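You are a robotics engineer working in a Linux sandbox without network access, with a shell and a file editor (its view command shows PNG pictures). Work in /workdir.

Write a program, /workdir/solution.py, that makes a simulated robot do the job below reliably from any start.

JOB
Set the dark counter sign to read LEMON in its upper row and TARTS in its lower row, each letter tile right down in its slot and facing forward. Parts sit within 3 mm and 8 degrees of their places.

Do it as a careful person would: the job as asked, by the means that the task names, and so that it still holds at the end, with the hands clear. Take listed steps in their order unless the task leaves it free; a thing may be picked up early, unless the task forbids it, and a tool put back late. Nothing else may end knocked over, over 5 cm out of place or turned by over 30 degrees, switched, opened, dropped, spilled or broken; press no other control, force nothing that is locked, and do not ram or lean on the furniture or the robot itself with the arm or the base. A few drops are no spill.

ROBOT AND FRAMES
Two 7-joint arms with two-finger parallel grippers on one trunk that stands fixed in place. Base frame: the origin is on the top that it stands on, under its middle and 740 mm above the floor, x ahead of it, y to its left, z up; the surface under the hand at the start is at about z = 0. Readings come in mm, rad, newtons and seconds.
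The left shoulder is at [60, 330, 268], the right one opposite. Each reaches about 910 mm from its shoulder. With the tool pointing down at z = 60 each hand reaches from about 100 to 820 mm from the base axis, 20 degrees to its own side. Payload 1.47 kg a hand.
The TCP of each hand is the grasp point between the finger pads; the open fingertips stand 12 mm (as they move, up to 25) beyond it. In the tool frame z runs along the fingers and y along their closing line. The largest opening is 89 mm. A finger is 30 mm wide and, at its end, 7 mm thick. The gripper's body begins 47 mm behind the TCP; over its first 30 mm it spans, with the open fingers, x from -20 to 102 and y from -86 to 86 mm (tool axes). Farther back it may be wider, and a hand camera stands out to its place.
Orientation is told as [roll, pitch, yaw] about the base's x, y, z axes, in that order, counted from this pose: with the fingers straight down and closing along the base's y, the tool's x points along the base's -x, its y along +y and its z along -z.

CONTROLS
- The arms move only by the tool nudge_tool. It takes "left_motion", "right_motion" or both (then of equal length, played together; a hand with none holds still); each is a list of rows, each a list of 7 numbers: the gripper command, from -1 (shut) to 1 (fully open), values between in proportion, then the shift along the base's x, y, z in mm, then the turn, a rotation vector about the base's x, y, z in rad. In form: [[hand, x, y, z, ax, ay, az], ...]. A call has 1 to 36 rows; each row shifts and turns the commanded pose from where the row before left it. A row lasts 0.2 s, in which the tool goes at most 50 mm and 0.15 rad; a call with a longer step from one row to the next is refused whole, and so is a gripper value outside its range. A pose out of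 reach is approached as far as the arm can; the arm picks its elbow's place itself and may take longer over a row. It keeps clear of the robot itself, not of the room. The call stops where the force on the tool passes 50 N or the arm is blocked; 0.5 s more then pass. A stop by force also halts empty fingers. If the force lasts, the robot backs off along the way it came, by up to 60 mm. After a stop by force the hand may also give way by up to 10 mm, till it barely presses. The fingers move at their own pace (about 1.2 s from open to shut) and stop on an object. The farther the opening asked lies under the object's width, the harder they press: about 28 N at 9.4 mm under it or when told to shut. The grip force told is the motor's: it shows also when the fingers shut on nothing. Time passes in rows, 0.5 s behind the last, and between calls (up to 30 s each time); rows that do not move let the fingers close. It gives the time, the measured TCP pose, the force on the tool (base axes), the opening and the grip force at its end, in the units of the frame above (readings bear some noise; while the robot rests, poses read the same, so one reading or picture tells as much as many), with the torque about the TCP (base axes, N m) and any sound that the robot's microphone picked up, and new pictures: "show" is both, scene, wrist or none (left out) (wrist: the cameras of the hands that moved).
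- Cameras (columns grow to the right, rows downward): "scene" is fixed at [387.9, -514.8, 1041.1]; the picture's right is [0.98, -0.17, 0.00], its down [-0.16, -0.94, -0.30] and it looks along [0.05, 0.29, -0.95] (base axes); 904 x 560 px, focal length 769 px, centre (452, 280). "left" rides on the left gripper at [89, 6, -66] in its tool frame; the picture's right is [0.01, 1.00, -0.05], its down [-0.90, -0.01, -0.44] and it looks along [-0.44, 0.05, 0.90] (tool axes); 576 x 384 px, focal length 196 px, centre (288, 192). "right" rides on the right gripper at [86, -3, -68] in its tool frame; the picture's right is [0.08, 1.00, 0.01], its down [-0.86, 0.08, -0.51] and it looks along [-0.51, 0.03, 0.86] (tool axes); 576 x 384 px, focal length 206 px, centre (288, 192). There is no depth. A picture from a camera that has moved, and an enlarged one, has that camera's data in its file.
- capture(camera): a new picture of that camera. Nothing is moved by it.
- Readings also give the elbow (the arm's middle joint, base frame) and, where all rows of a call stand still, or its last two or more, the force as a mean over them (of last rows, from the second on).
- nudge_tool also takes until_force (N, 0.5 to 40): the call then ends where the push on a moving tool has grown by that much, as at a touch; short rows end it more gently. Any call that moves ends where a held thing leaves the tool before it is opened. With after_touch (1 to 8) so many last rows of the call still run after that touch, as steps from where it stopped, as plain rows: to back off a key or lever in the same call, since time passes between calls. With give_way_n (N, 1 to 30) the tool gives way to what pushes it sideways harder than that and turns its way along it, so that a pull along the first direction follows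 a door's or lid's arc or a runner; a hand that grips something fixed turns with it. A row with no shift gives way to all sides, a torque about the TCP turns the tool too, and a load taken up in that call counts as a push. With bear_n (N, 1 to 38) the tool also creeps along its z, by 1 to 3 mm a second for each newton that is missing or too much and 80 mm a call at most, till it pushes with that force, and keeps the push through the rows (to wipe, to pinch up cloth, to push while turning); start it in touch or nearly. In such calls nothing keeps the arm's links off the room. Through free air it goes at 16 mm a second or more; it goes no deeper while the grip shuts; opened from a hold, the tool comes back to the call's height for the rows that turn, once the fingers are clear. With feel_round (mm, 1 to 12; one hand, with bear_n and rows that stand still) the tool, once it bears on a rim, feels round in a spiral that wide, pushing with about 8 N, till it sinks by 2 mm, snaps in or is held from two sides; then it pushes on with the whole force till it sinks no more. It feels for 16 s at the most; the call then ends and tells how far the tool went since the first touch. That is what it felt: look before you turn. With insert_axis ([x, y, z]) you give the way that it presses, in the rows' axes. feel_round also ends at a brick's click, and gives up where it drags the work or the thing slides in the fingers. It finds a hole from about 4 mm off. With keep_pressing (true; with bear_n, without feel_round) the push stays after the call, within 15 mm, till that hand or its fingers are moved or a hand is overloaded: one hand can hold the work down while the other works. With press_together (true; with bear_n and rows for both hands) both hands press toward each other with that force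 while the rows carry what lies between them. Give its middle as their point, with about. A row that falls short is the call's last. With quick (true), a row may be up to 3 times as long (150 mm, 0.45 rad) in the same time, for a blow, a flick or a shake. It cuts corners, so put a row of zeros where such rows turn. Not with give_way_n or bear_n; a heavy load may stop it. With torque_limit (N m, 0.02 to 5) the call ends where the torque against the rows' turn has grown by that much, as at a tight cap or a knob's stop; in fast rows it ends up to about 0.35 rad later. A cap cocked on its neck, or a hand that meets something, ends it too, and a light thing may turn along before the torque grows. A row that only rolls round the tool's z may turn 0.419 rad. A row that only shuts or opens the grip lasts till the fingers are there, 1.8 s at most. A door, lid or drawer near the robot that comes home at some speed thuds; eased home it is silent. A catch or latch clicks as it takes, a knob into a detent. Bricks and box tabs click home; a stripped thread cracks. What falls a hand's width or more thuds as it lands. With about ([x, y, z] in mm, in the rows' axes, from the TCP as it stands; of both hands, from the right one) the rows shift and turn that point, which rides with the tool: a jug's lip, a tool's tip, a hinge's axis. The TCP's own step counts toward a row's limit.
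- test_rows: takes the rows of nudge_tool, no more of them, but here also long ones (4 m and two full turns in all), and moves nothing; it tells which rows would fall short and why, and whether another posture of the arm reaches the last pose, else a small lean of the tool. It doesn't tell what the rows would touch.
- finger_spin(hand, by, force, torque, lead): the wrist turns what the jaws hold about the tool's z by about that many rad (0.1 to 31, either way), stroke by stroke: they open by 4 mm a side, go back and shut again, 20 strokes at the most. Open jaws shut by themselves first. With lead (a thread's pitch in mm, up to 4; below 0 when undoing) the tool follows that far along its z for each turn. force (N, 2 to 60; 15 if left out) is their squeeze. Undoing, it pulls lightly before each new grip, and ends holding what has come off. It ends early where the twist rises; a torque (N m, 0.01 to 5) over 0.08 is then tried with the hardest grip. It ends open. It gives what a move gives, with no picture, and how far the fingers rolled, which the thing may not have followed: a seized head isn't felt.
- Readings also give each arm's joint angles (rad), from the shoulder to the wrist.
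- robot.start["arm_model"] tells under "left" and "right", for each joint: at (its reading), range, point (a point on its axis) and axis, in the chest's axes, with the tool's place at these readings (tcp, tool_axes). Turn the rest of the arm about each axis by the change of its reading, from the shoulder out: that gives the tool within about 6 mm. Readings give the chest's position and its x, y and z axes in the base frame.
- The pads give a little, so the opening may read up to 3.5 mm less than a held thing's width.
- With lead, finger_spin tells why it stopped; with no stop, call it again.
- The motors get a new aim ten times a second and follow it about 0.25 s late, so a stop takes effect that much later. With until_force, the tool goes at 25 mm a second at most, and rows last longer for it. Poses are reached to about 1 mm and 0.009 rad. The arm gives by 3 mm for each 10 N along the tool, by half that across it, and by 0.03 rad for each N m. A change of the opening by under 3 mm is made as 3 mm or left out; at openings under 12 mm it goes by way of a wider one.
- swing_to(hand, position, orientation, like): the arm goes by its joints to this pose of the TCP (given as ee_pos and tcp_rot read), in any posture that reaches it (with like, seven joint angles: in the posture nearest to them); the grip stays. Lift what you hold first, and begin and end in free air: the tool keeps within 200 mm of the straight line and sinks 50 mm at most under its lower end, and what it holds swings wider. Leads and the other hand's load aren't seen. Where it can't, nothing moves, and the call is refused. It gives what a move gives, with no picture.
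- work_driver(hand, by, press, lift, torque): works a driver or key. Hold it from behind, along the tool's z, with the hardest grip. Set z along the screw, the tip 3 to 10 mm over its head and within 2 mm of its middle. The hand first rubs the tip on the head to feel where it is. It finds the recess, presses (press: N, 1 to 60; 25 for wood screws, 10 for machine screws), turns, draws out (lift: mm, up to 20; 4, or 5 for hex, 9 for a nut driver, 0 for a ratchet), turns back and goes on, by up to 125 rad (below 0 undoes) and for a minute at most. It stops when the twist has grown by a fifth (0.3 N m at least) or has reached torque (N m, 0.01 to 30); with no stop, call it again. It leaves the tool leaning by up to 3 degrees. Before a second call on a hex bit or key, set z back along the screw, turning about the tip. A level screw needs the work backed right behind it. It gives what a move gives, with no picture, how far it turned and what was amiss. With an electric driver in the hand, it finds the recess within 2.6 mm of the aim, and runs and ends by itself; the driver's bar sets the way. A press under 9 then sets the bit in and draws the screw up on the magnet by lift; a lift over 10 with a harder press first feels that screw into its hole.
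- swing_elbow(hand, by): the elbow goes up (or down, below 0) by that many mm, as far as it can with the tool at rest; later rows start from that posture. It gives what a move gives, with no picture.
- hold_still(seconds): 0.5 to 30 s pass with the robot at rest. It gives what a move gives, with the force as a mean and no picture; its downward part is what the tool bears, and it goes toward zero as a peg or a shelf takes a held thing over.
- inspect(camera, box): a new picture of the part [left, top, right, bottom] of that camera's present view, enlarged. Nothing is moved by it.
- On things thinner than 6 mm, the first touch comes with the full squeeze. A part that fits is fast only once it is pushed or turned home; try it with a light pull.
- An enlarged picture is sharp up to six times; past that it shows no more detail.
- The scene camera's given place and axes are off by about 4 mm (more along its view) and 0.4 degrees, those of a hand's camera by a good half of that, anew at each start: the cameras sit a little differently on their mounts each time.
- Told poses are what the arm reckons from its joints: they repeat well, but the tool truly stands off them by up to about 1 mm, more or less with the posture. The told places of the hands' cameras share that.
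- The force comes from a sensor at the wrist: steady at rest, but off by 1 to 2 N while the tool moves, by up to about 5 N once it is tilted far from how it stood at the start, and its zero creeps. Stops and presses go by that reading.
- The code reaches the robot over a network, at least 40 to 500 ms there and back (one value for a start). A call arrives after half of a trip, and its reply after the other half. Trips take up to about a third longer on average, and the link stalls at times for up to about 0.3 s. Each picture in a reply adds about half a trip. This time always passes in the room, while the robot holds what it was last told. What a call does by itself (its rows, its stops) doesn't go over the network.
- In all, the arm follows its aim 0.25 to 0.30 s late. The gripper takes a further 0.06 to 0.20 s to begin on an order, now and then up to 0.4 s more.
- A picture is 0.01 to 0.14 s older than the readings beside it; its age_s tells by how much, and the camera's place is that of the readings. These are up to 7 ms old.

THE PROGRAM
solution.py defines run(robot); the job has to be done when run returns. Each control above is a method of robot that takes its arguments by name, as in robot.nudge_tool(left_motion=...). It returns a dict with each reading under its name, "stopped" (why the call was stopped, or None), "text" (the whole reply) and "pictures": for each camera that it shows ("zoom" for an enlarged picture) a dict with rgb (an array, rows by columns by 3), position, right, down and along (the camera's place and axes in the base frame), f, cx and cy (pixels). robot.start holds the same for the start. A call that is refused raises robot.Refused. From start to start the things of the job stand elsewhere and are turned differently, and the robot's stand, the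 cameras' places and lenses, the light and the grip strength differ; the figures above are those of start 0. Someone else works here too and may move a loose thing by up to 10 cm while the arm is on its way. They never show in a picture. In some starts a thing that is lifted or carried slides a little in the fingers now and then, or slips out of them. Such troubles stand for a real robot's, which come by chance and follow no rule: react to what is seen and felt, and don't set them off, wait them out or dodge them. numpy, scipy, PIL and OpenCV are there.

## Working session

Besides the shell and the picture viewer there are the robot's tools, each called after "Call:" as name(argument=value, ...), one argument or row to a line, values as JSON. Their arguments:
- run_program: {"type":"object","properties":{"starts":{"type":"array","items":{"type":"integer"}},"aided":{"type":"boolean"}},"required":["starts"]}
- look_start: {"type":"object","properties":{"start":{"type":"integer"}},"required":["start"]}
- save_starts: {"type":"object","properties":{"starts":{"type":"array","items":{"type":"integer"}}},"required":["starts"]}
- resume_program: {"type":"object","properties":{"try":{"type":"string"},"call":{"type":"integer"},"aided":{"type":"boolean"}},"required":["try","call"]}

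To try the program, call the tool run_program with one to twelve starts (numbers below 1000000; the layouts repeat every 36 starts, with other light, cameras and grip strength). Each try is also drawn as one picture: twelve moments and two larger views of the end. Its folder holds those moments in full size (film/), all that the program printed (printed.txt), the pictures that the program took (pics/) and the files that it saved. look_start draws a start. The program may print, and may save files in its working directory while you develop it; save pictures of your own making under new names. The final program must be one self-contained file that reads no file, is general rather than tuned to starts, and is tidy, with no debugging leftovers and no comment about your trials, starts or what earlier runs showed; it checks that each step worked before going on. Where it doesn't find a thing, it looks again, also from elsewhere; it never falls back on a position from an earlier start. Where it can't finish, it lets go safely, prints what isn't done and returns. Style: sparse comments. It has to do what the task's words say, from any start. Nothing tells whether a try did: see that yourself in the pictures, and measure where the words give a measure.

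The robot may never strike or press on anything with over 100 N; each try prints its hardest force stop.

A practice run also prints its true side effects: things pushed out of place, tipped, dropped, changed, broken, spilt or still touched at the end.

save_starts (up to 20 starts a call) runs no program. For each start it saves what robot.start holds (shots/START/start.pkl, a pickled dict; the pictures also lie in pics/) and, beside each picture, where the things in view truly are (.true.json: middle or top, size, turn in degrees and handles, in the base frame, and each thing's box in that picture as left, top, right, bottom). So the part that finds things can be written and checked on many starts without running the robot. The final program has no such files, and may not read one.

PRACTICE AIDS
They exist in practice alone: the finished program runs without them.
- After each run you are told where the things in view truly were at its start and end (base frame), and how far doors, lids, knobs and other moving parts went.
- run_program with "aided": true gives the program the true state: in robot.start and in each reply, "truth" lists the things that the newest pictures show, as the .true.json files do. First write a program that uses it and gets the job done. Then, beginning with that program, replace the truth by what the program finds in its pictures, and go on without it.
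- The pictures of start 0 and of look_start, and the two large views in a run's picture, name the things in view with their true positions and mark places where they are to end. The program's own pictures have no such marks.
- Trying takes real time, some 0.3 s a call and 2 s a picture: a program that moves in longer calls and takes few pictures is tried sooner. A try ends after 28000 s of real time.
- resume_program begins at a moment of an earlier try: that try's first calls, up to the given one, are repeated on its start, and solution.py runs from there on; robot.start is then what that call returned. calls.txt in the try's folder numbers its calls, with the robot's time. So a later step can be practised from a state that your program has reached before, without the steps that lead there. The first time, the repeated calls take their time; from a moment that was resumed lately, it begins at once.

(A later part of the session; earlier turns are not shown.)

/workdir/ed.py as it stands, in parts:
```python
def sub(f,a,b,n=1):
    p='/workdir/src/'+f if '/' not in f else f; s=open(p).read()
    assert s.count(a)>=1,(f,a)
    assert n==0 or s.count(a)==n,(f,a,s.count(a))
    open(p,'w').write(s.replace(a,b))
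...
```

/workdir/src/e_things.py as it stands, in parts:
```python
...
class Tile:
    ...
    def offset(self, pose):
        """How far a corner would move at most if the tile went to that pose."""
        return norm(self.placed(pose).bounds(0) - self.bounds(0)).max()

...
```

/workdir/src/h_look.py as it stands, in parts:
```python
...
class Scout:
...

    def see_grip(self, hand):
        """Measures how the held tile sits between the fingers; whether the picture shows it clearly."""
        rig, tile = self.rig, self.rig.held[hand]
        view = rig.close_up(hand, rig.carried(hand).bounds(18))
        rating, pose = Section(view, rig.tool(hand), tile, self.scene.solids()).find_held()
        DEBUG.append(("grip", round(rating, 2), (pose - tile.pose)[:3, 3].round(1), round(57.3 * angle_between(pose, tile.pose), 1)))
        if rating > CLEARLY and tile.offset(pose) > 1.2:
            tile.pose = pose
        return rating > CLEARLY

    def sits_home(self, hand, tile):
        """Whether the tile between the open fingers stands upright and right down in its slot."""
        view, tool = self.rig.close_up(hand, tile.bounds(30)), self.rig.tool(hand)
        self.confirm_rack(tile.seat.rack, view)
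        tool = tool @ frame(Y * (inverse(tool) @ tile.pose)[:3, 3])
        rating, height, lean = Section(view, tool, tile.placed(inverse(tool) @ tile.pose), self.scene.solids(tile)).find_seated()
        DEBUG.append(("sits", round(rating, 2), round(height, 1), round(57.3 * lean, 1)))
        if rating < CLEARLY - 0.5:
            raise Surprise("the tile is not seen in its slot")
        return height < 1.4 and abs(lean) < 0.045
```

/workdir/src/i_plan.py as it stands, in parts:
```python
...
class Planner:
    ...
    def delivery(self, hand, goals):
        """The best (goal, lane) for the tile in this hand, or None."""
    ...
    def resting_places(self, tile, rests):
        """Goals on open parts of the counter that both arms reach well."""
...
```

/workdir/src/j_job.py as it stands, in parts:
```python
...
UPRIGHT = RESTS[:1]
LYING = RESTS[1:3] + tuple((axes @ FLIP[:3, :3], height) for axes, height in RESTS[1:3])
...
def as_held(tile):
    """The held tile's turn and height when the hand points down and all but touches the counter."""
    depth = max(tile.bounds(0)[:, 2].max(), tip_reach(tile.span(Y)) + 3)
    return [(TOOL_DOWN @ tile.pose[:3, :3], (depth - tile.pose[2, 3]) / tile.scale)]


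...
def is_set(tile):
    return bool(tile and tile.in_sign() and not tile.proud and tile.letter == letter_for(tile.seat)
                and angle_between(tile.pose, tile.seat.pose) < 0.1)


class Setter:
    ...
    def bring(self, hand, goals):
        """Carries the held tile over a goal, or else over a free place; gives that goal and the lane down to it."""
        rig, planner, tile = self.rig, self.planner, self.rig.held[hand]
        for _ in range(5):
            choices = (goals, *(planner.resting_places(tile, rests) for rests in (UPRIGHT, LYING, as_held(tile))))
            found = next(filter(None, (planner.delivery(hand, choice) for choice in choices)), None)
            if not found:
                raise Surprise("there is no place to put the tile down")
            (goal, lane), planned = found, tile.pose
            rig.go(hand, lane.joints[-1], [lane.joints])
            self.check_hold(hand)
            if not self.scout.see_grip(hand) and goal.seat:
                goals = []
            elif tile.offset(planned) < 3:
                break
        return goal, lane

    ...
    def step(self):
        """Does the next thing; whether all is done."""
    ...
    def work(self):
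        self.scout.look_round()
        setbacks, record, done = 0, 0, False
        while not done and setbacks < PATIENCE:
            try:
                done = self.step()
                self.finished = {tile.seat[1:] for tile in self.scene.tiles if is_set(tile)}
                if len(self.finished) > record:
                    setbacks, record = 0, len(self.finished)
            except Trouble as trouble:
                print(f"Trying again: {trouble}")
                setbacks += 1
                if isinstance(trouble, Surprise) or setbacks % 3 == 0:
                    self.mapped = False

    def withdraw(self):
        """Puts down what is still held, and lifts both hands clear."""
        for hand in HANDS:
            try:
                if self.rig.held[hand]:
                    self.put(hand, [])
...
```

```bash
cd /workdir && sed -n 292,372p src/f_rig.py; cat src/i_plan.py
```

```text
    def back_off(self, hand, pose):
        """Goes to a pose just out of touch, where the arm is at its aim again."""
        self.line(hand, pose, step=4.0)
        self.aim[hand] = self.tool(hand)

    def set_grip(self, hand, width):
        if abs(width - self.grip[hand]) > 1:
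            self.grip[hand] = float(width)
            self.line(hand, self.aim[hand])

    def travel_cost(self, hand, q):
        travel = np.abs(q - self.joints(hand))
        upright, flipped = np.abs(q[:, 1]) < 0.07, ramp(q[:, 5], 0.4, 0) + ramp(np.abs(q[:, 4]), 1.3, 2.3)
        return travel.max(1) + 0.3 * travel.sum(1) + 3.0 * (self.arm_gap(hand, q) < 0) + 2.0 * upright + 8.0 * flipped

    def stations(self, hand, tools):
        """Free postures for the tool poses: (pose index, joints, cost of getting there)."""
        index, q = self.arms[hand].postures(tools, (0.0, self.random.uniform(-0.7, 0.7)))
        if len(q):
            free = (self.travel_room(hand, q) > 3) & (self.arms[hand].slack(q) > 0.12)
            index, q = index[free], q[free]
        if not len(q):
            return index, q, np.zeros(0)
        return index, q, self.travel_cost(hand, q)

    def tools_at(self, hand, eyes, lean):
        """Tool poses that put the camera at the eyes, pointing down within lean and turned at random."""
        count = len(eyes)
        tilt = np.c_[self.random.uniform(-lean, lean, (count, 2)), np.zeros(count)]
        axes = turn(tilt) @ turn(np.outer(self.random.uniform(-np.pi, np.pi, count), Z)) @ TOOL_DOWN
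        return frame(eyes - axes @ self.cameras[hand].mount[:3, 3], axes)

    def in_sight(self, hand, tools, points):
        """For each tool pose and point, whether it is in the picture and not behind the fingers."""
        camera = self.cameras[hand]
        local = apply(inverse(tools @ camera.mount), points)
        pixels = camera.f * local[..., :2] / np.maximum(local[..., 2:], 1)
        fingers = hand_solids(frame(), self.width(hand))
        return (np.all(np.abs(pixels) < camera.size / 2 - 8, -1)
                & ~hidden(camera.mount[:3, 3], apply(inverse(tools), points), fingers, 5))

    def seek_view(self, hands, eyes, points, gain):
        """Takes a camera to an eye with a high gain(eyes, which points they see); gives that hand and that gain."""
        scene = self.scene
        eyes = eyes[(scene.counter.from_wall(eyes) > 50) & (distance_to(self.body + scene.tall_solids(), eyes) > 70)]
        shoulders = [box(frame(arm.shoulder), (-65, -65, -60), (65, 65, 55), 65) for arm in self.arms.values()]
        clear = ~hidden(eyes[:, None], points, self.body + shoulders + scene.solids())
        promise = gain(eyes, clear)
        for attempt in range(4):
            options = []
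            for hand in hands:
                chance = promise ** (4 - attempt) * ramp(norm(eyes - self.arms[hand].shoulder), 900, 700)
                if chance.sum() > 0:
                    pick = self.random.choice(len(eyes), 600, p=chance / chance.sum())
                    tools = self.tools_at(hand, eyes[pick], 0.35 + 0.15 * attempt)
                    gains = gain(eyes[pick], clear[pick] & self.in_sight(hand, tools, points))
                    top = np.argsort(-gains)[:250]
                    index, q, cost = self.stations(hand, tools[top])
                    options += [(g / (1 + 0.1 * c), g, hand, p) for g, c, p in zip(gains[top][index], cost, q) if g > 0]
            for _, gained, hand, q in sorted(options, key=lambda o: -o[0])[:2]:
                try:
                    self.go(hand, q)
                    return hand, gained
                except Surprise:
                    raise
                except Trouble as trouble:
                    DEBUG.append(("viewpoint", trouble))
        return None, 0.0

    def eyes_over(self, points, spread, low, high, count=1200):
        eyes = points[self.random.integers(len(points), size=count)] + self.random.uniform(-spread, spread, (count, 3))
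        return np.c_[eyes[:, :2], self.random.uniform(low, high, count)]

    def trace(self, hand, q, tools):
        """Joints (n, steps, 7) of straight moves through the tool poses (n, steps), and whether they can be made."""
        arm, passed, possible = self.arms[hand], [], True
        for k in range(tools.shape[1]):
            before, (q, reached) = q, arm.follow(tools[:, k], q, rounds=12)
            possible = possible & reached & (arm.slack(q) > 0.05) & (np.abs(q - before).max(-1) < 0.6)
            passed.append(q)


# ---------------------------------------------------------------- choosing grasps

PLAY = 10.0  # how much wider than the tile the fingers open
LIFT = 18.0  # takes the tang out of its slot
STANDOFF = 3.0

# The tool's pose in the tile's frame, and the tile's width between the fingers.
Grasp = namedtuple("Grasp", "pose span")
# The tool's way from a grasp up to free air: the shifts at its bends, and the joints along it.
Lane = namedtuple("Lane", "bends joints cost")
# Where a tile is to go; seat is None on the open counter.
Goal = namedtuple("Goal", "pose seat cost")
Move = namedtuple("Move", "hand grasp lane goal cost")


def grasp_families(scale):
    """For each way of setting the fingers on a tile: (span, tool poses from shallow to deep, their costs)."""
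    half, pad, families = TILE_HALF * scale, grid(np.arange(-14, 15, 2), [0], -np.arange(1, 36, 2)), []
    places = grid((0, 9), np.arange(-14, 2.1, 1.0))
    for axis, sign, tilt in itertools.product((Y, X), (1, -1), np.radians(np.arange(-165, 181, 15))):
        span, along = 2 * half @ axis, turn(tilt * axis) @ -Z
        tips = frame(places[:, :1] * Z + places[:, 1:] * along, np.c_[np.cross(sign * axis, along), sign * axis, along])
        covered = 4.0 * np.all(np.abs(apply(tips, pad)) < half, -1).sum(1)
        costs = 1.5 * ramp(covered, 650, 50) + ramp(covered, 130, 50) + 0.3 * abs(tilt) + 0.3 * axis[0]
        firm = covered > 50
        families.append((span, shifted(tips, -tip_reach(span) * along)[firm], (costs + 0.01 * norm(places))[firm]))
    return families


def pressing_poses(scale):
    """Poses of the shut hand with its lowest edge just over the middle of a tile's top, the upright ones first."""
    for tilt, axis, sign in itertools.product(np.radians((0, -20, 20, -40, 40, -60, 60)), (Y, X), (1, -1)):
        along = turn(tilt * axis) @ -Z
        axes = np.c_[np.cross(sign * axis, along), sign * axis, along]
        lowest = (np.clip(-100 * axes[2, 0], -15, 15), 0, tip_reach(0))
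        yield frame((TILE_HALF[2] * scale + STANDOFF) * Z - axes @ lowest, axes)


def along_bends(bends, step):
    ends = np.vstack([0 * Z, bends])
    return np.vstack([np.linspace(a, b, 2 + int(norm(b - a) / step))[1:] for a, b in zip(ends, ends[1:])])


class Planner:
    def __init__(self, rig, scene):
        self.rig, self.scene = rig, scene

    def finger_room(self, tools, widths, solids):
        """Least gap between the fingers, at these openings, and the solids or the counter."""
        balls = np.vstack([finger_balls(width) for width in widths])
        centres = apply(tools, balls[:, :3])
        return (np.minimum(distance_to(solids, centres), centres[..., 2] - self.scene.level) - balls[:, 3]).min(-1)

    def around(self, tile, pose):
        return [s for s in self.scene.obstacles(tile) + self.rig.body if distance_to([s], pose[:3, 3] + 50 * Z) < 149]

    def hand_costs(self, tools, span, solids, margin=1.6):
        """What speaks against the hand standing at each of these poses; infinite where it cannot."""
        lean = np.arccos(np.clip(-tools[0, 2, 2], -1, 1))
        if lean > 1.35:
            return np.full(len(tools), np.inf)
        room = self.finger_room(tools, (span, span + PLAY), solids)
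        return np.where(room > margin, lean ** 2 + 0.4 * ramp(room, 4, margin), np.inf)

    def ways_out(self, tile, pose, grasp):
        """Bends of the ways up from a grasp on which neither the fingers nor the tile meet anything."""
        work, there, solids = pose @ grasp.pose, tile.placed(pose), self.around(tile, pose)
        load = apply(pose, tile.edges[:, :3] * tile.scale)
        allowed = np.minimum(distance_to(solids, load), 2) - 0.1
        lowest = min(load[:, 2].min(), apply(work, self.rig.palm["left"][:, :3])[:, 2].min() - 25)
        back = -work[:3, 2]
        away = unit((work[:3, 3] - min((s[0][:3, 3] for s in self.rig.body), key=lambda p: norm(p - work[:3, 3]))) * (1, 1, 0))
        ways = [(LIFT, Z), (LIFT, back), (60, back), (LIFT, unit(Z + 0.5 * away)), (60, unit(Z + away))]
        ways += [(1.0, back)] * bool(pose[2, 2] < 0.99)
        for extra, (lift, way) in itertools.product((0, 70), ways):
            height = max(TRAVEL_FLOOR + 18 + extra - lowest, lift + 20)
            bends = np.array([lift * Z, lift * Z + way * (height - lift) / max(way[2], 0.5)])
            shifts = along_bends(bends, 6)
            if (np.all(distance_to(solids, load + shifts[:, None]) > allowed)
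                    and self.finger_room(shifted(work, shifts), [grasp.span], solids).min() > 1
                    and self.finger_room(shifted(work, shifts), [grasp.span + PLAY], solids + there.solids()).min() > 1):
                yield bends

    def lane(self, hand, tile, pose, grasp):
        """The best way for this arm to come to the grasp of a tile at that pose, or None."""
        rig, arm, work = self.rig, self.rig.arms[hand], pose @ grasp.pose
        solids, best = self.scene.obstacles(tile), None
        postures = arm.postures(work, (0, -0.35, 0.35, -0.8, 0.8))[1]
        if len(postures):
            postures = postures[rig.work_room(hand, postures, solids) > 0]
        for rank, bends in enumerate(self.ways_out(tile, pose, grasp) if len(postures) else ()):
            tools = shifted(work, np.vstack([0 * Z, along_bends(bends, 20)]))
            q, possible = rig.trace(hand, postures, np.broadcast_to(tools, (len(postures), *tools.shape)))
            room = rig.work_room(hand, q.reshape(-1, 7), solids).reshape(q.shape[:2]).min(1)
            top = rig.travel_room(hand, q[:, -1])
            costs = (0.05 * rank + 0.6 * ramp(room, 12, 0) + 1.5 * ramp(top, 0, -10) + ramp(arm.slack(q).min(1), 0.25, 0.05)
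                     + ramp(np.abs(np.diff(q, axis=1)).max((1, 2)), 0.15, 0.5) + 0.08 * rig.travel_cost(hand, q[:, -1]))
            costs[~possible | (room < 0) | (top < -10)] = np.inf
            k = costs.argmin()
            if costs[k] < (best.cost if best else np.inf):
                best = Lane(bends, q[k], costs[k])
                if top[k] > 0:
                    break
        return best

    def transfer(self, tile, goals):
        """The best single move of the tile to one of the goals, or None; grasps that failed on it count less."""
        solids, options = self.around(tile, tile.pose), []
        families = [(span, poses, costs + self.hand_costs(tile.pose @ poses, span, solids))
                    for span, poses, costs in grasp_families(tile.scale)]
        families = [(span, poses[keep], costs[keep]) for span, poses, costs in families if (keep := costs < np.inf).any()]
        for goal in goals:
            solids = self.around(tile, goal.pose)
            for span, poses, costs in families:
                costs = costs + self.hand_costs(goal.pose @ poses, span, solids)
                options.append((goal.cost + costs.min(), Grasp(poses[costs.argmin()], span), goal))
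        best, picks = Move(None, None, None, None, np.inf), {}
        for (cost, grasp, goal), hand in itertools.product(sorted(options, key=lambda o: o[0]), HANDS):
            cost += sum(0.2 + 0.6 * (angle_between(grasp.pose, tried.pose) < 0.4) for by, tried in tile.tries if by == hand)
            key = hand, grasp.pose.tobytes()
            if cost + 0.8 < best.cost:
                pick = picks[key] = picks[key] if key in picks else self.lane(hand, tile, tile.pose, grasp)
                place = pick and cost + pick.cost + 0.4 < best.cost and self.lane(hand, tile, goal.pose, grasp)
                if place and cost + pick.cost + place.cost < best.cost:
                    best = Move(hand, grasp, pick, goal, cost + pick.cost + place.cost)
        return best if best.hand else None

    def delivery(self, hand, goals):
        """The best (goal, lane) for the tile in this hand, or None."""
        tile = self.rig.held[hand]
        grasp, best, least = Grasp(inverse(tile.pose), tile.span(Y)), None, np.inf
        costs = [goal.cost + self.hand_costs((goal.pose @ grasp.pose)[None], grasp.span, self.around(tile, goal.pose), 1)[0]
                 for goal in goals]
        for k in np.argsort(costs):
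            lane = costs[k] + 0.4 < least and self.lane(hand, tile, goals[k].pose, grasp)
            if lane and costs[k] + lane.cost < least:
                best, least = (goals[k], lane), costs[k] + lane.cost
        return best

    def pressing(self, tile):
        """A move that brings shut fingers over the tile, or None."""
        for pose, hand in itertools.product(pressing_poses(tile.scale), HANDS):
            grasp = Grasp(pose, 0.0)
            failed = any(by == hand and np.allclose(tried.pose, pose) for by, tried in tile.tries)
            if not failed and (lane := self.lane(hand, tile, tile.pose, grasp)):
                return Move(hand, grasp, lane, None, lane.cost)
        return None

    def resting_places(self, tile, rests):
        """Goals on open parts of the counter that both arms reach well."""
        scene, shoulders = self.scene, np.array([arm.shoulder * (1, 1, 0) for arm in self.rig.arms.values()])
        spots = grid(np.arange(-200, 700, 25), np.arange(-600, 601, 25), [scene.level])
        low = distance_to(scene.obstacles(tile), spots + 10 * Z)
        tall = np.minimum(distance_to(scene.tall_solids() + self.rig.body, spots + 95 * Z), scene.counter.inset(spots))
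        spans = norm(spots[:, None] - shoulders)
        costs = (1.5 * ramp(low, 120, 50) + 1.5 * ramp(tall, 150, 70) + 3 * ramp(spans.max(1), 520, 750)
                 + ramp(spans.min(1), 320, 200) + 0.1 * self.rig.random.random(len(spots)))
        costs[(low < 50) | (tall < 70)] = np.inf
        goals = []
        while len(goals) < 32 * len(rests) and costs.min() < np.inf:
            spot = spots[costs.argmin()]
            goals += [Goal(frame(spot + height * tile.scale * Z, turn(yaw * Z) @ axes), None, costs.min())
                      for yaw in np.arange(8) * np.pi / 4 for axes, height in rests]
            costs[norm(spots - spot) < 110] = np.inf
        return goals
```

```bash
cd /workdir && cat src/e_things.py
```

```text
# ---------------------------------------------------------------- the things on the counter

FLIP = frame(axes=turn(np.pi * Z))
# Turn and height of a tile's middle as it stands, lies on a face, lies on a side and stands on its head.
RESTS = ((np.eye(3), TILE_FOOT), (turn(-np.pi / 2 * X), TILE_HALF[1]), (turn(np.pi / 2 * Y), TILE_HALF[0]),
         (turn(np.pi * Y), TILE_HALF[2]))


def probes(points, counter=0.0, pale=0.0, wood=0.0, dark=0.0):
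    """Points of a thing, with what each material seen there says for it."""
    return np.c_[points, np.tile([counter, pale, wood, dark], (len(points), 1)) / len(points)]


def ring(x, y, z):
    return np.vstack([grid(np.linspace(-x, x, 12), (-y, y), [z]), grid((-x, x), np.linspace(-y, y, 10), [z])])


class Tile:
    """Frame: the middle of the pale body, x to the reader's right, y to the back, z up from the tang."""
    edges = tile_edges()

    def __init__(self, pose, scale, seat=None):
        self.pose, self.scale, self.seat = pose, scale, seat
        self.letter, self.back_known = None, False
        self.views, self.looks = [], 0
        self.tries, self.relays, self.misses, self.proud = [], 0, 0, False

    def solids(self):
        half, tang = TILE_HALF * self.scale, TANG_HALF * self.scale
        return [box(self.pose, -half, half), box(self.pose @ frame(-Z * (half[2] + tang[2])), -tang, tang)]

    def bounds(self, margin):
        half = TILE_HALF * self.scale + margin
        return corners(box(self.pose, -half - 2 * TANG_HALF[2] * Z, half))

    def lies_level(self):
        return np.abs(self.pose[2, :3]).max() > 0.9999

    def freedom(self):
        return freedom(self, SLIDING if self.lies_level() else (5, 5, 5, 0.2, 0.2, 0.2))

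    def face(self, side, across, up, standoff=0.0):
        """Points on the front (side -1) or the back (side 1), row by row as a reader sees them."""
        spots = grid(up, across)
        points = np.c_[-side * spots[:, 1], np.full(len(spots), side * (TILE_HALF[1] + standoff)), spots[:, 0]]
        return apply(self.pose, self.scale * points)

    def span(self, way):
        return 2 * self.scale * TILE_HALF[np.abs(way @ self.pose[:3, :3]).argmax()]

    def reseat(self):
        place = self.seat.pose
        self.pose = place if place[:3, 0] @ self.pose[:3, 0] > 0 else place @ FLIP

    def in_sign(self):
        return bool(self.seat) and self.seat.rack.columns == len(WORDS[0])

    def placed(self, pose):
        return Tile(pose, self.scale)

    def offset(self, pose):
        """How far a corner would move at most if the tile went to that pose."""
        return norm(self.placed(pose).bounds(0) - self.bounds(0)).max()

    def same_place(self, pose):
        turned = min(angle_between(self.pose, pose), angle_between(self.pose @ FLIP, pose))
        return norm(self.pose[:3, 3] - pose[:3, 3]) < 4 and turned < 0.2


class Rack:
    """The sign or a letter block. Frame: the middle of its foot, x to the reader's right, y to the back."""

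    def __init__(self, scale, columns):
        self.pose, self.scale, self.columns = frame(), scale, columns
        self.edges = rack_edges(columns)
        self.end = columns * SLOT_PITCH / 2 + RACK_END

    def solids(self):
        (_, high), (_, low) = ROW_PLACES
        return [box(self.pose, *self.scale * np.array([(-self.end, front, 0), (self.end, RACK_HALF_DEPTH, top)]))
                for front, top in ((-RACK_HALF_DEPTH, low), (RACK_STEP, high))]

    def bounds(self, margin):
        return np.vstack([corners((T, half + margin, 0)) for T, half, _ in self.solids()])

    def seats(self):
        return [Seat(self, row, column) for row in range(2) for column in range(self.columns)]

    def variants(self, rough):
        return [(rough, self.scale), (rough @ FLIP, self.scale)]

    def probes(self):
        across = np.linspace(8 - self.end, self.end - 8, 12)
        tops = np.vstack([grid(across, (-41, -8, 4), [23]), grid(across, (16, 41), [53])])
        colour = dict(dark=1, wood=-0.3) if self.columns == len(WORDS[0]) else dict(wood=1, dark=-0.1)
        return np.vstack([probes(tops, counter=-1, pale=0.3, **colour),
                          probes(ring(self.end + 12, RACK_HALF_DEPTH + 9, 11), counter=0.4)])


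class Seat(namedtuple("Seat", "rack row column")):
    @property
    def pose(self):
        """Of a tile that sits right down in this slot and faces forward."""
        y, z = ROW_PLACES[self.row]
        x = (self.column - (self.rack.columns - 1) / 2) * SLOT_PITCH
        return self.rack.pose @ frame(self.rack.scale * np.array([x, y, z + TILE_FOOT - SLOT_DEPTH]))


class Card:
    """The printed card: a board with two dark bars that leans back over a flat foot."""
    BOARD = frame((0, -74, 0), turn(-np.pi / 6 * X))
    PRINT = ((150, 0, 213), (128, 12, 43), (128, 99, 115))

    def __init__(self):
        self.pose, self.scale, rows = frame(), 1.0, []
        front = -self.BOARD[:3, 1]
        for x, low, high in self.PRINT:
            points = apply(self.BOARD, [(-x, 0, low), (x, 0, low), (x, 0, high), (-x, 0, high)])
            rows += [e for k in range(4) for e in edge(points[k - 1], points[k], front, front, piece=15)]
        foot = np.array([(-150, -74, 1), (-150, 74, 1), (150, 74, 1), (150, -74, 1)])
        self.edges = np.array(rows + [e for a, b in zip(foot, foot[1:]) for e in edge(a, b, Z, Z, piece=15)])

    def solids(self):
        board = self.pose @ frame(self.scale * self.BOARD[:3, 3], self.BOARD[:3, :3])
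        parts = ((board, (-150, 0, 0), (150, 4, 216)), (self.pose, (-150, -74, -5), (150, 74, 1)),
                 (board, (-105, 0, 0), (105, 125, 205)))
        return [box(T, *self.scale * np.array([low, high])) for T, low, high in parts]

    def variants(self, rough):
        return [(rough @ frame(x * X), scale) for x, scale in grid((-16, 0, 16), (0.94, 1.0, 1.06))]

    def probes(self):
        across = np.linspace(-112, 112, 9)
        bars, paper = (apply(self.BOARD, grid(across, [0], heights)) for heights in ((20, 36, 107), (55, 90, 130, 180)))
        return np.vstack([probes(bars, counter=-0.3, wood=0.5, dark=0.5), probes(paper, counter=-0.5, pale=0.5),
                          probes(grid(np.linspace(-130, 130, 9), (-60, 0, 60), [1]), counter=-1),
                          probes(ring(170, 90, 11), counter=0.4)])


# The tiles' typeface: 32 rows of 24 one-millimetre bits. The last four keep look-alikes from passing.
GLYPHS = {
    "L": "01e00003f00003f00003f00003f00003f00003f00003f00003f00003f00003f00003f00003f00003f00003f00003f000"
         "03f00003f00003f00003f00003f00003f00003f00003f00003f00003f00003ffc003ffc003ffc003ffc003ffc0007800",
    "E": "01ff8003ffc003ffc003ffc003ffc003ffc003f00003f00003f00003f00003f00003f00003f80003ffc003ffc003ffc0"
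         "03ffc003ffc003f00003f00003f00003f00003f00003f00003f00003f80003ffc003ffc003ffe003ffc003ffc0007ac0",
    "M": "600000ff83ffff83ffffc3ffffc3ffffc3ffffc3ffffc3ffffc7ffffc7ffffc7ffffe7fffbe7fffbe7bff9e7bff9e79f"
         "f9ef9ff9efbff9ffbff9ff3ff8ff3ff8ff3ff8ff3ff8ff3ff8ff3ff8ff3ff8fe3ff87e3ff87e3ff87e3ff87e3f000002",
    "O": "00000000ff0001ff8003ffc007ffe007ffe007e7e007e7e007e7e00fe7e00fe7e00fe7e00fe7e00fe7e00fe7e00fe7e0"
         "0fe7e00fe7e00fe7e00fe7e007e7e007e7e007c7e007e7e007e7e007e7e007ffe007ffe003ffc001ff8000ff00000000",
    "N": "0300000fe3f00fe3f00fe3f00fe3f00ff3f00ff3f00ff3f00ff3f00ff3f00ffbf00ffff00ffff00ffff00ffff00ffff0"
         "0fffe00ffff00fffe00fffe00fdfe00fcfe00fcff00fcff00fcfe00fcfe00fc7f00fc7e00fc7e00fc7f00fc7e0038180",
    "T": "00000007ffe007ffe007ffe007ffe007ffe000ff00007e00007e00007e00007e00007e00007e00007e00007e00007e00"
         "007e00007e00007e00007e00007e00007e00007e00007e00007e00007e00007e00007e00007e00007e00007e00000c00",
    "A": "00850001ff8001ff8003ffc003ffc003ffc003ffc003ffc003ffc003efc003e7c003e7c003e7c003e7e007e7e007e7e0"
         "07e7e007e7e007e7e007e7e007e7e007e7e007ffe007ffe00ffff00ffff00fe7f00fc3f00fc3f00fc3f00fc3f0038000",
    "R": "07fc0007ff800fffc00fffe00fffe00fffe00fe7e00fe7f00fe3f00fe3f00fe7f00fe7e00fffe00fffe00fffc00fff80"
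         "0fffc00fefe00fe7e00fe7e00fe7e00fe7e00fe7e00fe7e00fe7e00fe7e00fe7e00fe7e00fe7e00fe7e007e7e003c040",
    "S": "00000000ff0001ff8003ffc007ffc007ffe007e7e007c7e007e7e007e00007f00007f80003fc0003fe0001ff0000ff80"
         "007fc0003fc0001fe0000fe007c7e007e7e007e7e007e7e007e7e007e7e007ffe007ffe003ffc001ff8000ff00000000",
    "C": "00000000ff0001ff8003ffc007ffe007ffe007e7e007e7e007c7e007c7e007c7e007e7e007e3e007e00007e00007e000"
         "07e00007e00007e3e007e7e007e7e007e7e007e7e007e7e007e7e007e7e007ffe007ffe003ffc001ffc000ff00000000",
    "H": "07c1a00fc7f00fc7f00fc7f00fc7f00fc7f00fc7f00fc7f00fc7f00fc7f00fc7f00fe7f00ffff00ffff00ffff00ffff0"
         "0ffff00fe7f00fc7f00fc7f00fc7f00fc7f00fc7f00fc7f00fc7f00fc7f00fc7f00fc7f00fc7f00fc7f00fc3f0000000",
    "P": "00fc0007ff8007ffc007ffc007ffe00fffe007efe00fe7e00fe7e00fe7f007e7e007e7e007e7e007efe007ffe007ffe0"
         "07ffc007ff8007ff0007e00007e00007e00007e00007e00007e00007e00007e00007e00007e00007e00007c00007c000",
    "U": "00000007c3e00fc3e00fc3e007c3e007c3e007c3e007c3e007c3e007c3e007c3e007c3e007c3e007c3e007c3e007c3e0"
         "07c3e007c3e007c3e007c3e007c3e007c3e007c3e007c3e007e7e007e7e007ffe007ffe003ffc001ff8000ff00001800",
}


def face_ink(view, tile, side):
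    """How dark each square millimetre of the tile's face is against the rest of it."""
    points = tile.face(side, np.arange(-13.75, 14, 0.5), np.arange(17.75, -18, -0.5))
    light = np.exp(sample(view.colours[..., 2], view.project(points))).reshape(36, 2, 28, 2).mean((1, 3))
    return 1 - light / np.percentile(light, 85, axis=1, keepdims=True)


def read_face(view, tile, side):
    """The letter on this face, "" if it is blank, or None if that is unclear."""
    ink = face_ink(view, tile, side)
    if np.mean(ink[4:-4, 6:-6] > 0.25) < 0.02:
        return ""
    return letter_of(ink)


def letter_of(ink):
    ink = np.pad(cv2.GaussianBlur(ink.astype(np.float32), (0, 0), 0.5), 2)
    misfits = []
    for letter, bits in GLYPHS.items():
        glyph = np.unpackbits(np.frombuffer(bytes.fromhex(bits), np.uint8)).reshape(32, 24).astype(np.float32)
        likeness = max(cv2.matchTemplate(ink, ndimage.gaussian_filter(glyph, blur, mode="constant"),
                                         cv2.TM_CCOEFF_NORMED).max() for blur in (0.7, 1.2))
        misfits.append((1 - likeness, letter))
    (best, letter), (second, _) = sorted(misfits)[:2]
    DEBUG.append((best, second))
    return letter if best < 0.15 and second > 1.6 * best else None


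class Section:
    """What a picture says of the plane between the fingers, in which a held tile can shift and turn.

    Points of that plane are complex numbers x + iz in the tool's frame.
    """
    STEP, REACH = 0.3, 56.0

    def __init__(self, view, tool, tile, solids):
        self.tile, self.middle = tile, self.flat(tile.pose[:3, 3])
        eye, half = apply(inverse(tool), [view.eye])[0], tile.span(Y) / 2
        self.eye = self.flat(eye)
        self.ahead, self.down = self.middle - self.eye, np.exp(1j * np.angle(self.flat(-tool[2, :3])))
        steps = np.arange(-self.REACH, self.REACH, self.STEP)
        spots = self.eye + self.ahead * np.exp((steps[::5, None] + 1j * steps) / abs(self.ahead))
        points = apply(tool, np.stack([spots.real, 0 * spots.real, spots.imag], -1))

        def seen(image, *ys):
            return sample(image, view.project(np.array([points + y * tool[:3, 1] for y in ys]))).mean(0)

        strips = np.outer((-1, 1), np.linspace(0.3, 4.5, 7) if half < 10 else np.linspace(half - 4, half - 1.3, 7))
        colours = ndimage.gaussian_filter1d([seen(view.contrasts, *ys) for ys in strips], 1.0, axis=2, order=1)
        sharp = norm(colours - ndimage.median_filter(colours, (1, 1, 13, 1))).min(0)
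        self.creases, self.rims = self.crests(norm(colours).min(0), 0.002, 0.05), self.crests(sharp, 0.006, 0.06)
        self.marks = ndimage.maximum_filter1d(ramp(sharp, 0.008, 0.04), 7)
        self.marks += seen(view.materials[..., COUNTER], *strips[:, 3])
        ys = np.arange(-1.35, 1.4, 0.15)
        slopes = [np.array([seen(view.contrasts, s * half + y) for y in ys]) for s in (-1, 1)]
        slopes = np.array([ndimage.uniform_filter1d(norm(c[2:] - c[:-2]), 5) for c in slopes])
        self.flanks = ((slopes / (slopes.max(1, keepdims=True) + 0.005)) ** 2).mean(0)[4:-4].max(0)
        covered = hidden(view.eye, points, [s for s in solids if distance_to([s], tool[:3, 3]) < 100], 1.0)
        self.flanks[covered | (spots.real < 18) & (spots.imag < tip_reach(2 * half) + 2)] = 0.6
        self.rims[covered], self.creases[covered], self.marks[covered] = 0.8, 0.5, 0

    @staticmethod
    def crests(slopes, faint, strong):
        top = ndimage.maximum_filter1d(slopes, 7)
        return np.sqrt(ramp(top, faint, strong)) * slopes / (top + 1e-6)

    @staticmethod
    def flat(point):
        return point[..., 0] + 1j * point[..., 2]

    def at(self, image, points):
        place = (np.log((points - self.eye) / self.ahead) * abs(self.ahead) + self.REACH * (1 + 1j)) / self.STEP
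        return sample(image.astype(np.float32), np.stack([place.imag, place.real / 5], -1))

    def rate(self, shifts, angles):
        """How well the tile's three corners in sight, and the two sides between them, show after these slides."""
        arms = self.flat((self.tile.pose[:3, :3] * (TILE_HALF - 0.15 * TILE_ROUNDING) * self.tile.scale).T)
        arms = np.exp(1j * angles)[:, None] * arms[np.abs(arms) > 2]
        middle = (self.middle + shifts)[:, None]
        arms = arms * np.sign(((self.eye - middle) / arms).real)
        near = middle + arms.sum(1, keepdims=True)
        ends = near - 2 * arms * (((self.eye - near) / arms[:, ::-1]).real > 0)
        lengths = abs(self.ahead) * np.abs(np.angle((ends - self.eye) / (near - self.eye))) + 1e-6
        inset = np.minimum(2.5 / lengths, 0.5)
        sides = near[..., None] + (ends - near)[..., None] * np.linspace(inset, 1 - inset, 16, axis=-1)
        crease = np.where(lengths.min(1) > 3, self.at(self.creases, near[:, 0]), 0.6)
        flanks = np.average(self.at(self.flanks, sides).mean(2), axis=1, weights=lengths)
        marks = np.sum(self.at(self.marks, sides).max(2) * (inset < 0.5), 1)
        return self.at(self.rims, ends).sum(1) + 0.7 * crease + 2 * flanks - 0.8 * marks

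    def find_held(self):
        """The best rating and the tile's pose that has it; small and downward slides are the likelier."""
        across, along, angles = grid(np.arange(-22, 22.1, 0.55), np.arange(-22, 22.1, 2.2), np.arange(-0.6, 0.61, 0.04)).T
        shifts, random = (along + 1j * across) * self.ahead / abs(self.ahead), np.random.default_rng(0)
        for size in (0.6, 0.3, 0.15, 0):
            ratings = self.rate(shifts, angles)
            sizes = np.abs(shifts) ** 2 - 0.7 * np.maximum((shifts / self.down).real, 0) ** 2 + (40 * angles) ** 2
            best = np.argsort(0.14 * np.log1p(sizes) - ratings)[:60]
            steps = size * random.normal(size=(3, 50, 60)) * (np.arange(50) > 0)[:, None]
            shifts, angles = (shifts[best] + steps[0] + 1j * steps[1]).ravel(), (angles[best] + steps[2] / 30).ravel()
        pose = self.tile.pose
        return ratings[best[0]], frame(pose[:3, 3] + shifts[0].real * X + shifts[0].imag * Z, turn(-angles[0] * Y) @ pose[:3, :3])

    def find_seated(self):
        """The best rating of a tile whose tang is in a slot, with its height and its lean there."""
        aside, heights, angles = grid((-0.4, 0, 0.4), np.arange(-1.5, 13, 0.25), np.arange(-0.2, 0.201, 0.01)).T
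        ratings = self.rate(-self.down * (heights + 1j * (aside + 24 * angles)), angles)
        best = np.argmax(ratings - 0.05 * np.log1p(heights ** 2 + (30 * angles) ** 2))
        return ratings[best], heights[best], angles[best]
```

```bash
cd /workdir && cat src/g_scene.py; cat build.sh rec.py ed.py
```

```text
# ---------------------------------------------------------------- finding the things

CELL = 4.0
TALL = 205.0


def evidence(views, points, solids=()):
    """Shares of the materials on the sight lines through the points; one good sight of the counter counts fully."""
    total = sum(sample(v.materials, v.project(points)) * v.worth(points, solids)[:, None] for v in views)
    seen = total[:, SEEN] + 0.003
    return np.c_[ramp(total[:, COUNTER] / np.minimum(seen, 1.5), 0.1, 0.6), total[:, PALE:SEEN] / seen[:, None]]


def best_views(views, points, solids, count):
    worth = [v.worth(points, solids).mean() for v in views]
    return [views[k] for k in np.argsort(worth)[::-1][:count] if worth[k] > 0.1 * max(worth)]


def skin(centre, half, spacing):
    """Points spread over a box's faces, and the area (along the normal) that each stands for."""
    counts = np.maximum(np.rint(2 * half / spacing), 1)
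    points, areas = [], []
    for k in range(3):
        part = grid(*[(-1, 1) if i == k else (2 * np.arange(n) + 1) / n - 1 for i, n in enumerate(counts)])
        points.append(centre + part * half)
        areas.append(np.tile(np.eye(3)[k] * 4 * half.prod() / half[k] / len(part), (len(part), 1)))
    return np.vstack(points), np.vstack(areas)


class Silhouettes:
    """Rates poses of a tile near a point by how they cover what is pale there and is not yet explained."""
    PARTS = (skin(np.zeros(3), TILE_HALF, 7.0), skin((TANG_HALF[2] - TILE_FOOT) * Z, TANG_HALF, 7.0))
    OFFSETS = np.linspace(-66, 66, 67)

    def __init__(self, views, point, scene):
        self.point, self.scene, self.patches = point, scene, []
        for view in views:
            sight = frame(view.eye, Rotation.align_vectors([point - view.eye], [Z])[0].as_matrix())
            reach = norm(point - view.eye)
            gains = scene.tile_gains(view, apply(sight, grid(self.OFFSETS, self.OFFSETS, [reach])[:, [1, 0, 2]]))
            self.patches.append((sight, reach, gains.reshape(2, len(self.OFFSETS), -1)))

    def rate(self, poses):
        gained, covered = 0, 0
        for sight, reach, gains in self.patches:
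            local = inverse(sight) @ poses
            for (points, areas), gain in zip(self.PARTS, gains):
                spots = apply(local, points * self.scene.scale)
                pixels = (reach * spots[..., :2] / spots[..., 2:] - self.OFFSETS[0]) / np.diff(self.OFFSETS)[0]
                shown = np.abs(local[:, 2, :3] @ areas.T)
                said = sample(gain, pixels)
                gained, covered = gained + np.sum(shown * said, 1), covered + np.sum(shown * (0.2 + 0.8 * (said != 0)), 1)
        return gained, gained / covered

    def climb(self, poses, free, random):
        for size in np.geomspace(1, 0.08, 8):
            best = poses[np.argsort(-self.rate(poses)[0])[:10]]
            steps = random.normal(size=(12, len(best), 6)) * free * size * (5, 5, 5, 0.3, 0.3, 0.3)
            turns = turn(steps[..., 3:].reshape(-1, 3)).reshape(12, -1, 3, 3)
            poses = np.vstack([best, *frame(best[:, :3, 3] + steps[..., :3], turns @ best[:, :3, :3])])
        gained, share = self.rate(poses)
        return gained.max(), share[gained.argmax()], poses[gained.argmax()]

    def guesses(self, random):
        """The best pose for each way of resting, and the best pose of any kind: (gain, share, pose), best first."""
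        found = []
        yaws = turn(np.outer(np.linspace(0, 2 * np.pi, 240), Z))
        for axes, height in RESTS:
            places = self.point + random.normal(0, 6, (len(yaws), 3))
            places[:, 2] = self.scene.level + height * self.scene.scale
            found.append(self.climb(frame(places, yaws @ axes), np.array([1, 1, 0, 0, 0, 1]), random))
        if max(found, key=lambda f: f[0])[1] < 0.7:
            turns = Rotation.from_quat(random.normal(size=(900, 4))).as_matrix()
            gain, share, pose = self.climb(frame(self.point + random.normal(0, 4, (900, 3)), turns), 1, random)
            found.append((0.85 * gain, share, pose))
        return sorted(found, key=lambda f: -f[0])


class Scene:
    def __init__(self):
        self.level, self.scale, self.measured = -5.0, 0.97, False
        self.counter = self.sign = self.card = None
        self.blocks, self.tiles, self.clutter, self.views, self.body = [], [], [], [], []
        self.random = np.random.default_rng(0)

    def racks(self):
        return [rack for rack in (self.sign, *self.blocks) if rack]

    def solids(self, *but):
        return [s for thing in (self.card, *self.racks(), *self.tiles) if thing and thing not in but
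                for s in thing.solids()]

    def tall_solids(self):
        return (self.card.solids() if self.card else []) + self.clutter + self.counter.neighbours()

    def obstacles(self, *but):
        return self.solids(self.card, *but) + self.tall_solids()

    def bare(self, eye, points):
        """Whether nothing but the counter should be seen at these points of its plane."""
        if self.counter is None:
            return np.ones(len(points), bool)
        return (self.counter.inset(points) > 15) & ~hidden(eye, points, self.solids(), 8)

    def tile_in(self, seat):
        return next((tile for tile in self.tiles if tile.seat == seat), None)

    def refit(self, thing, views, unknowns, reaches):
        others = self.solids(thing)
        return tally(fit(lambda: [Outline(view, thing, others) for view in views], unknowns, reaches))

    def refit_rack(self, rack, view, reaches):
        """Fits a rack and the tiles in it to one picture; whether it still stands about where it stood."""
        tiles = [tile for tile in self.tiles if tile.seat and tile.seat.rack is rack]
        others = {thing: self.solids(thing) for thing in (rack, *(tile for tile in tiles if not tile.proud))}
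        before = rack.pose = shifted(rack.pose, (self.level - rack.pose[2, 3]) * Z)
        sliding = freedom(rack, (2, 2, 0.3, 0, 0, 0.02))

        def change(values):
            sliding.change(values)
            for tile in tiles:
                tile.reseat()

        change(0 * sliding.doubts)
        match, count = tally(fit(lambda: [Outline(view, thing, rest) for thing, rest in others.items()],
                                 [Unknown(sliding.doubts, change)], reaches))
        DEBUG.append(("rack", round(match, 2), count, (rack.pose - before)[:3, 3].round(1), round(57.3 * angle_between(rack.pose, before), 1)))
        found = match > 0.55 and count > 20
        if not found:
            rack.pose = before
            change(0 * sliding.doubts)
        return found

    def newcomers(self, view, point):
        """Area in square mm near the point where the counter was bare and now is not."""
        spots = grid(*[np.arange(-100, 101, CELL)] * 2, [0])
        around = norm(spots) < 100
        spots += (point[0], point[1], self.level)
        sight = sample(view.materials, view.project(spots))
        covered = around & (sight[:, SEEN] > 0.99) & (sight[:, PALE:SEEN].sum(1) > 0.7) & self.bare(view.eye, spots)
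        covered &= ~hidden(view.eye, spots, self.clutter + self.body, 15) & (evidence(self.views, spots)[:, COUNTER] > 0.9)
        return ndimage.binary_opening(covered.reshape(51, 51)).sum() * CELL ** 2

    def cells(self):
        """A grid over the counter, and where in it the counter was not seen."""
        xs, ys = (np.arange(low, high, CELL) for low, high in zip(self.counter.low, self.counter.high))
        cells = apply(self.counter.pose, grid(xs, ys, [self.level]))
        taken = evidence(self.views, cells + 10 * Z)[:, COUNTER] < 0.6
        return cells.reshape(len(xs), len(ys), 3), taken.reshape(len(xs), len(ys))

    def find_stands(self):
        """Finds the card, the sign and the blocks."""
        self.sign, self.card, self.blocks, self.tiles = None, None, [], []
        cells, taken = self.cells()
        near, layers = ndimage.binary_dilation(taken, iterations=6), {}

        def layer(height):
            if height not in layers:
                layers[height] = np.tile(np.float32([1, 0, 0, 0]), taken.shape + (1,))
                layers[height][near] = evidence(self.views, cells[near] + height * Z)
            return layers[height]

        def find(thing):
            vacant = (distance_to(self.solids() + self.body, cells + 0.5 * Z) > 0) & (self.counter.inset(cells) > 20)
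            spots = np.argwhere((ndimage.distance_transform_edt(taken & vacant) > 22 / CELL)[::2, ::2]) * 2
            yaws = turn(np.outer(np.radians(np.arange(0, 360, 4)), Z))
            scores = np.zeros((len(yaws), len(spots)))
            for probe in thing.probes():
                shifts = np.rint((yaws @ probe[:3])[:, :2] * thing.scale / CELL).astype(int)
                at = np.clip(spots + shifts[:, None], 0, np.array(taken.shape) - 1)
                said = layer(round(probe[2] * thing.scale)) @ probe[3:]
                scores += np.where(vacant, said, np.minimum(said, 0))[at[..., 0], at[..., 1]]
            if not scores.size or scores.max() < 0.85:
                return None
            yaw, spot = np.unravel_index(scores.argmax(), scores.shape)
            thing.score = scores.max()
            return self._settle(thing, frame(cells[tuple(spots[spot])], self.counter.pose[:3, :3] @ yaws[yaw]))

        self.card = find(Card())
        self.sign = find(Rack(self.scale, len(WORDS[0])))
        while len(self.blocks) < 4 and (block := find(Rack(self.scale, 4))):
            self.blocks.append(block)

    def views_of(self, thing):
        """The best wide pictures of each half of the thing."""
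        points = thing.edges[::3, :3]
        halves = (apply(thing.pose, points[side * points[:, 0] > 0]) for side in (-1, 1))
        return list(dict.fromkeys(v for half in halves for v in best_views(self.views, half, self.solids(thing), 4)))

    def _settle(self, thing, rough):
        thing.pose, results = rough, []
        views = self.views_of(thing)
        for thing.pose, thing.scale in thing.variants(rough):
            unknowns = [freedom(thing, SLIDING)]
            if isinstance(thing, Card) or not self.measured:
                unknowns.append(resizing([thing], 0.05))
            match, _ = self.refit(thing, views, unknowns, (14, 10, 7, 5, 3, 2))
            results.append((match, thing.pose, thing.scale))
        match, thing.pose, thing.scale = max(results, key=lambda r: r[0])
        thing.matches = [r[0] for r in results]
        return thing if match > 0.3 else None

    def tile_gains(self, view, points):
        """What the view says for a further tile's body, and for its tang, on the sight lines through the points."""
        beyond = view.eye + (points - view.eye) * (view.eye[2] - self.level) / np.maximum(view.eye[2] - points[:, 2:], 1)
        counter, pale, wood, dark, seen = sample(view.materials, view.project(points)).T
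        new = ~hidden(view.eye, beyond, self.solids(*self.racks()), 1.5) & (self.counter.inset(beyond) > 10)
        on_wood = hidden(view.eye, beyond, self.solids(self.card, *self.tiles), 1.5)
        body = (pale + 0.3 * (seen - counter - pale - wood - dark)) * new - counter - 0.8 * (wood + dark)
        tang = (wood + dark + 0.3 * pale) * new * ~on_wood - counter - 0.5 * pale
        return np.float32([body, tang]) * ~hidden(view.eye, points + 25 * unit(view.eye - points), self.solids())

    def find_tiles(self):
        self.tiles = []
        crest = self.scale * grid(np.linspace(-12, 12, 5), [0], (17, 20))
        for seat in (seat for rack in self.racks() for seat in rack.seats()):
            free, pale, wood, dark = evidence(self.views, apply(seat.pose, crest), self.solids(*self.tiles)).mean(0)
            if pale > 2 * (wood + dark) and free < 0.7:
                self.tiles.append(Tile(seat.pose, self.scale, seat))
        cells, taken = self.cells()
        near = ndimage.binary_dilation(taken, iterations=4) & (self.counter.inset(cells) > 15)
        points = cells[near][:, None] + np.arange(5, 115, 6)[:, None] * Z
        free, pale, wood, dark = evidence(self.views, points.reshape(-1, 3)).T
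        filled = np.zeros(taken.shape + points.shape[1:2], np.float32)
        filled[near] = ((1 - free) * ramp(pale - 2 * (wood + dark), 0.3, 0.6)).reshape(len(points), -1)
        filled[near] *= distance_to(self.solids() + self.body, points) > 5
        likely = filled[near] > 0.2
        worth = np.array([view.worth(points[likely], self.solids()) for view in self.views])
        gains = np.array([self.tile_gains(view, points[likely])[0] for view in self.views])
        likely[likely] = np.sum(worth * gains, 0) > 0.3 * worth.sum(0) + 0.02
        filled[near] *= likely
        for _ in range(25):
            bulk = ndimage.gaussian_filter(filled, (2, 2, 1.3), mode="constant")[near]
            if bulk.max() < 0.08:
                break
            point = points[np.unravel_index(bulk.argmax(), bulk.shape)]
            tile = self.tile_at(point)
            if tile:
                self.tiles.append(tile)
            filled[near] *= (norm(points - point) > 22) & (distance_to(tile.solids() if tile else [], points) > 6)

    def tile_at(self, point, close_ups=()):
        """The loose tile that the pictures show near the point, if any."""
        views = best_views(self.views, point[None] + 15 * Z, self.solids(), 6 - len(close_ups)) + list(close_ups)
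        if len(views) < 2:
            return None
        guesses = Silhouettes(views, point, self).guesses(self.random)
        rated = []
        for gain, share, pose in guesses:
            tile = Tile(pose, self.scale)
            if share > 0.3 and gain > max(0.6 * guesses[0][0], 220 * len(views)):
                match, _ = self.refit(tile, close_ups or views, [tile.freedom()], (4, 3, 2, 1.2))
                if match + share > 0.95 and distance_to(self.solids(), tile.bounds(-4)).min() > 0:
                    rated.append((match + 0.5 * gain / guesses[0][0] + 0.05 * tile.pose[2, 2], tile))
        DEBUG.append((point, [(round(g), round(s, 2)) for g, s, _ in guesses], np.round([r[0] for r in rated], 2)))
        return max(rated, key=lambda r: r[0])[1] if rated else None

    def find_clutter(self):
        """Whatever is large and unknown, or was not seen, counts as tall; a glass jar shows by its lid."""
        cells, known = self.cells()[0][::2, ::2], self.solids() + self.body
        points = cells + np.array([0.5, 50, 165])[:, None, None, None] * Z
        total = sum(sample(v.materials, v.project(points)) * v.worth(points, known)[..., None] for v in self.views)
        seen, apart = total[..., SEEN], distance_to(known, points[0])
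        taken = total[..., COUNTER] < np.minimum(0.5 * seen, 1)
        lid = total[2, ..., WOOD] + total[2, ..., DARK] > 0.6 * seen[2] + 0.002
        lid &= ndimage.binary_dilation(taken[1] & (apart > 10), iterations=4)
        strange = np.where(seen[0] > 0.005, taken[0], apart > 70)
        strange = (strange | lid) & (self.counter.inset(cells) > 25) & (apart > 10)
        depth = 2 * CELL * ndimage.distance_transform_edt(strange)
        self.clutter = []
        while depth.max() > 26:
            radius, middle = max(depth.max(), 45) + 20, cells[np.unravel_index(depth.argmax(), depth.shape)]
            self.clutter.append(box(frame(middle), (-radius, -radius, 0), (radius, radius, TALL), radius))
            depth[norm(cells - middle) + depth < radius + 10] = 0


DEBUG = []
cd /workdir; cat src/*.py rec.py > solution.py; python3 -c "import ast;ast.parse(open('solution.py').read())"; python3 -m pyflakes solution.py 2>/dev/null | head


# ---- development recorder
_run = run
class _Rec:
    def __init__(s, robot):
        s._r = robot; s.setter = None; s.states = {}; s.log = []; s.start = robot.start; s.Refused = robot.Refused; s._add('start', {}, robot.start)
    def _add(s, name, k, o):
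        if isinstance(o, dict):
            o = dict(o); o['pictures'] = {c: {**p, 'rgb': cv2.imencode('.png', np.asarray(p['rgb']))[1]} for c, p in o.get('pictures', {}).items()}
        s.log.append((name, k, o))
        if s.setter and name in ('inspect', 'capture'): s.states[len(s.log) - 1] = _state(s.setter)
    def __getattr__(s, name):
        def f(**k):
            try: o = getattr(s._r, name)(**k)
            except s._r.Refused as e:
                s._add(name, k, str(e)); raise
            s._add(name, k, o); return o
        return f
def _state(S):
    scene, rig = S.scene, S.rig
    return dict(tiles=[(t.pose,t.letter,t.seat and (scene.racks().index(t.seat.rack),*t.seat[1:])) for t in scene.tiles],racks=[r.pose for r in scene.racks()],card=scene.card and (scene.card.pose,scene.card.scale),clutter=scene.clutter,level=scene.level,scale=scene.scale,counter=vars(scene.counter),errors={h:rig.cameras[h].error for h in HANDS},grey={h:c.to_grey for h,c in rig.cameras.items()},held={h:t and t.pose for h,t in rig.held.items()})
def run(robot):
    import pickle, time, traceback, builtins
    global print
    r = _Rec(robot); t = time.time(); lines = []
    def print(*a, **k): lines.append('[%d] ' % (len(r.log) - 1) + ' '.join(map(str, a)))
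    class D:
        def append(s, x):
            if isinstance(x[0], str): print('  ', *x)
    globals()['DEBUG'] = D()
    _S = Setter.__init__
    def init(s, robot): _S(s, robot); r.setter = s
    Setter.__init__ = init
    try: _run(r)
    except Exception: print(traceback.format_exc())
    pickle.dump(r.log, open('log.pkl', 'wb')); r.states[len(r.log)] = _state(r.setter); pickle.dump(r.states, open('states.pkl', 'wb'))
    print('calls', len(r.log), 'pics', sum(len(o['pictures']) for _, _, o in r.log if isinstance(o, dict)), 'real %.0f' % (time.time() - t), 'cpu %.0f' % time.process_time())
    open('out.txt', 'w').write('\n'.join(lines) + '\n'); builtins.print('\n'.join(l[:150] if 'Traceback' not in l else l[-400:] for l in lines if not any(w in l for w in (']    ', 'carry', 'calibrated')))[-900:])
def sub(f,a,b,n=1):
    p='/workdir/src/'+f if '/' not in f else f; s=open(p).read()
    assert s.count(a)>=1,(f,a)
    assert n==0 or s.count(a)==n,(f,a,s.count(a))
    open(p,'w').write(s.replace(a,b))
def cut(f,a,b,new):
    p='/workdir/src/'+f; s=open(p).read(); i=s.index(a); j=s.index(b,i+len(a)) if b else len(s)
    open(p,'w').write(s[:i]+new+s[j:])
```

```bash
cd /workdir && python3 - <<'E'
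from ed import *
sub('h_look.py','''    def see_grip(self, hand):
        """Measures how the held tile sits between the fingers; whether the picture shows it clearly."""''','''    def see_grip(self, hand, doubt):
        """Notes a slide of the held tile by more than the doubt; whether the picture shows the tile clearly."""''')
sub('h_look.py','tile.offset(pose) > 1.2:','tile.offset(pose) > doubt:')
sub('h_look.py','return height < 1.4 and abs(lean) < 0.045','return height < 1.8 and abs(lean) < 0.055')
sub('j_job.py','''            choices = (goals, *(planner.resting_places(tile, rests) for rests in (UPRIGHT, LYING, as_held(tile))))
            found = next(filter(None, (planner.delivery(hand, choice) for choice in choices)), None)
''','''            found = planner.delivery(hand, goals)
            for rests in (UPRIGHT, LYING, as_held(tile)):
                found = found or planner.delivery(hand, planner.resting_places(tile, rests))
''')
sub('j_job.py','self.scout.see_grip(hand) and','self.scout.see_grip(hand, 1.2) and')
sub('j_job.py','''            scout.see_grip(hand)
            if tile.offset(planned) > 4 + 10 * tile.misses:''','''            scout.see_grip(hand, 6.5)
            if tile.offset(planned) > 6 + 10 * tile.misses:''')
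sub('j_job.py','''                done = self.step()
                self.finished = {tile.seat[1:] for tile in self.scene.tiles if is_set(tile)}
                if len(self.finished) > record:
                    setbacks, record = 0, len(self.finished)
''','''                done = self.step()
''')
sub('j_job.py','''                    self.mapped = False

''','''                    self.mapped = False
            if self.scene.tiles:
                self.finished = {tile.seat[1:] for tile in self.scene.tiles if is_set(tile)}
            if len(self.finished) > record:
                setbacks, record = 0, len(self.finished)

''')
E
sh build.sh
```

```text
(no output)
```

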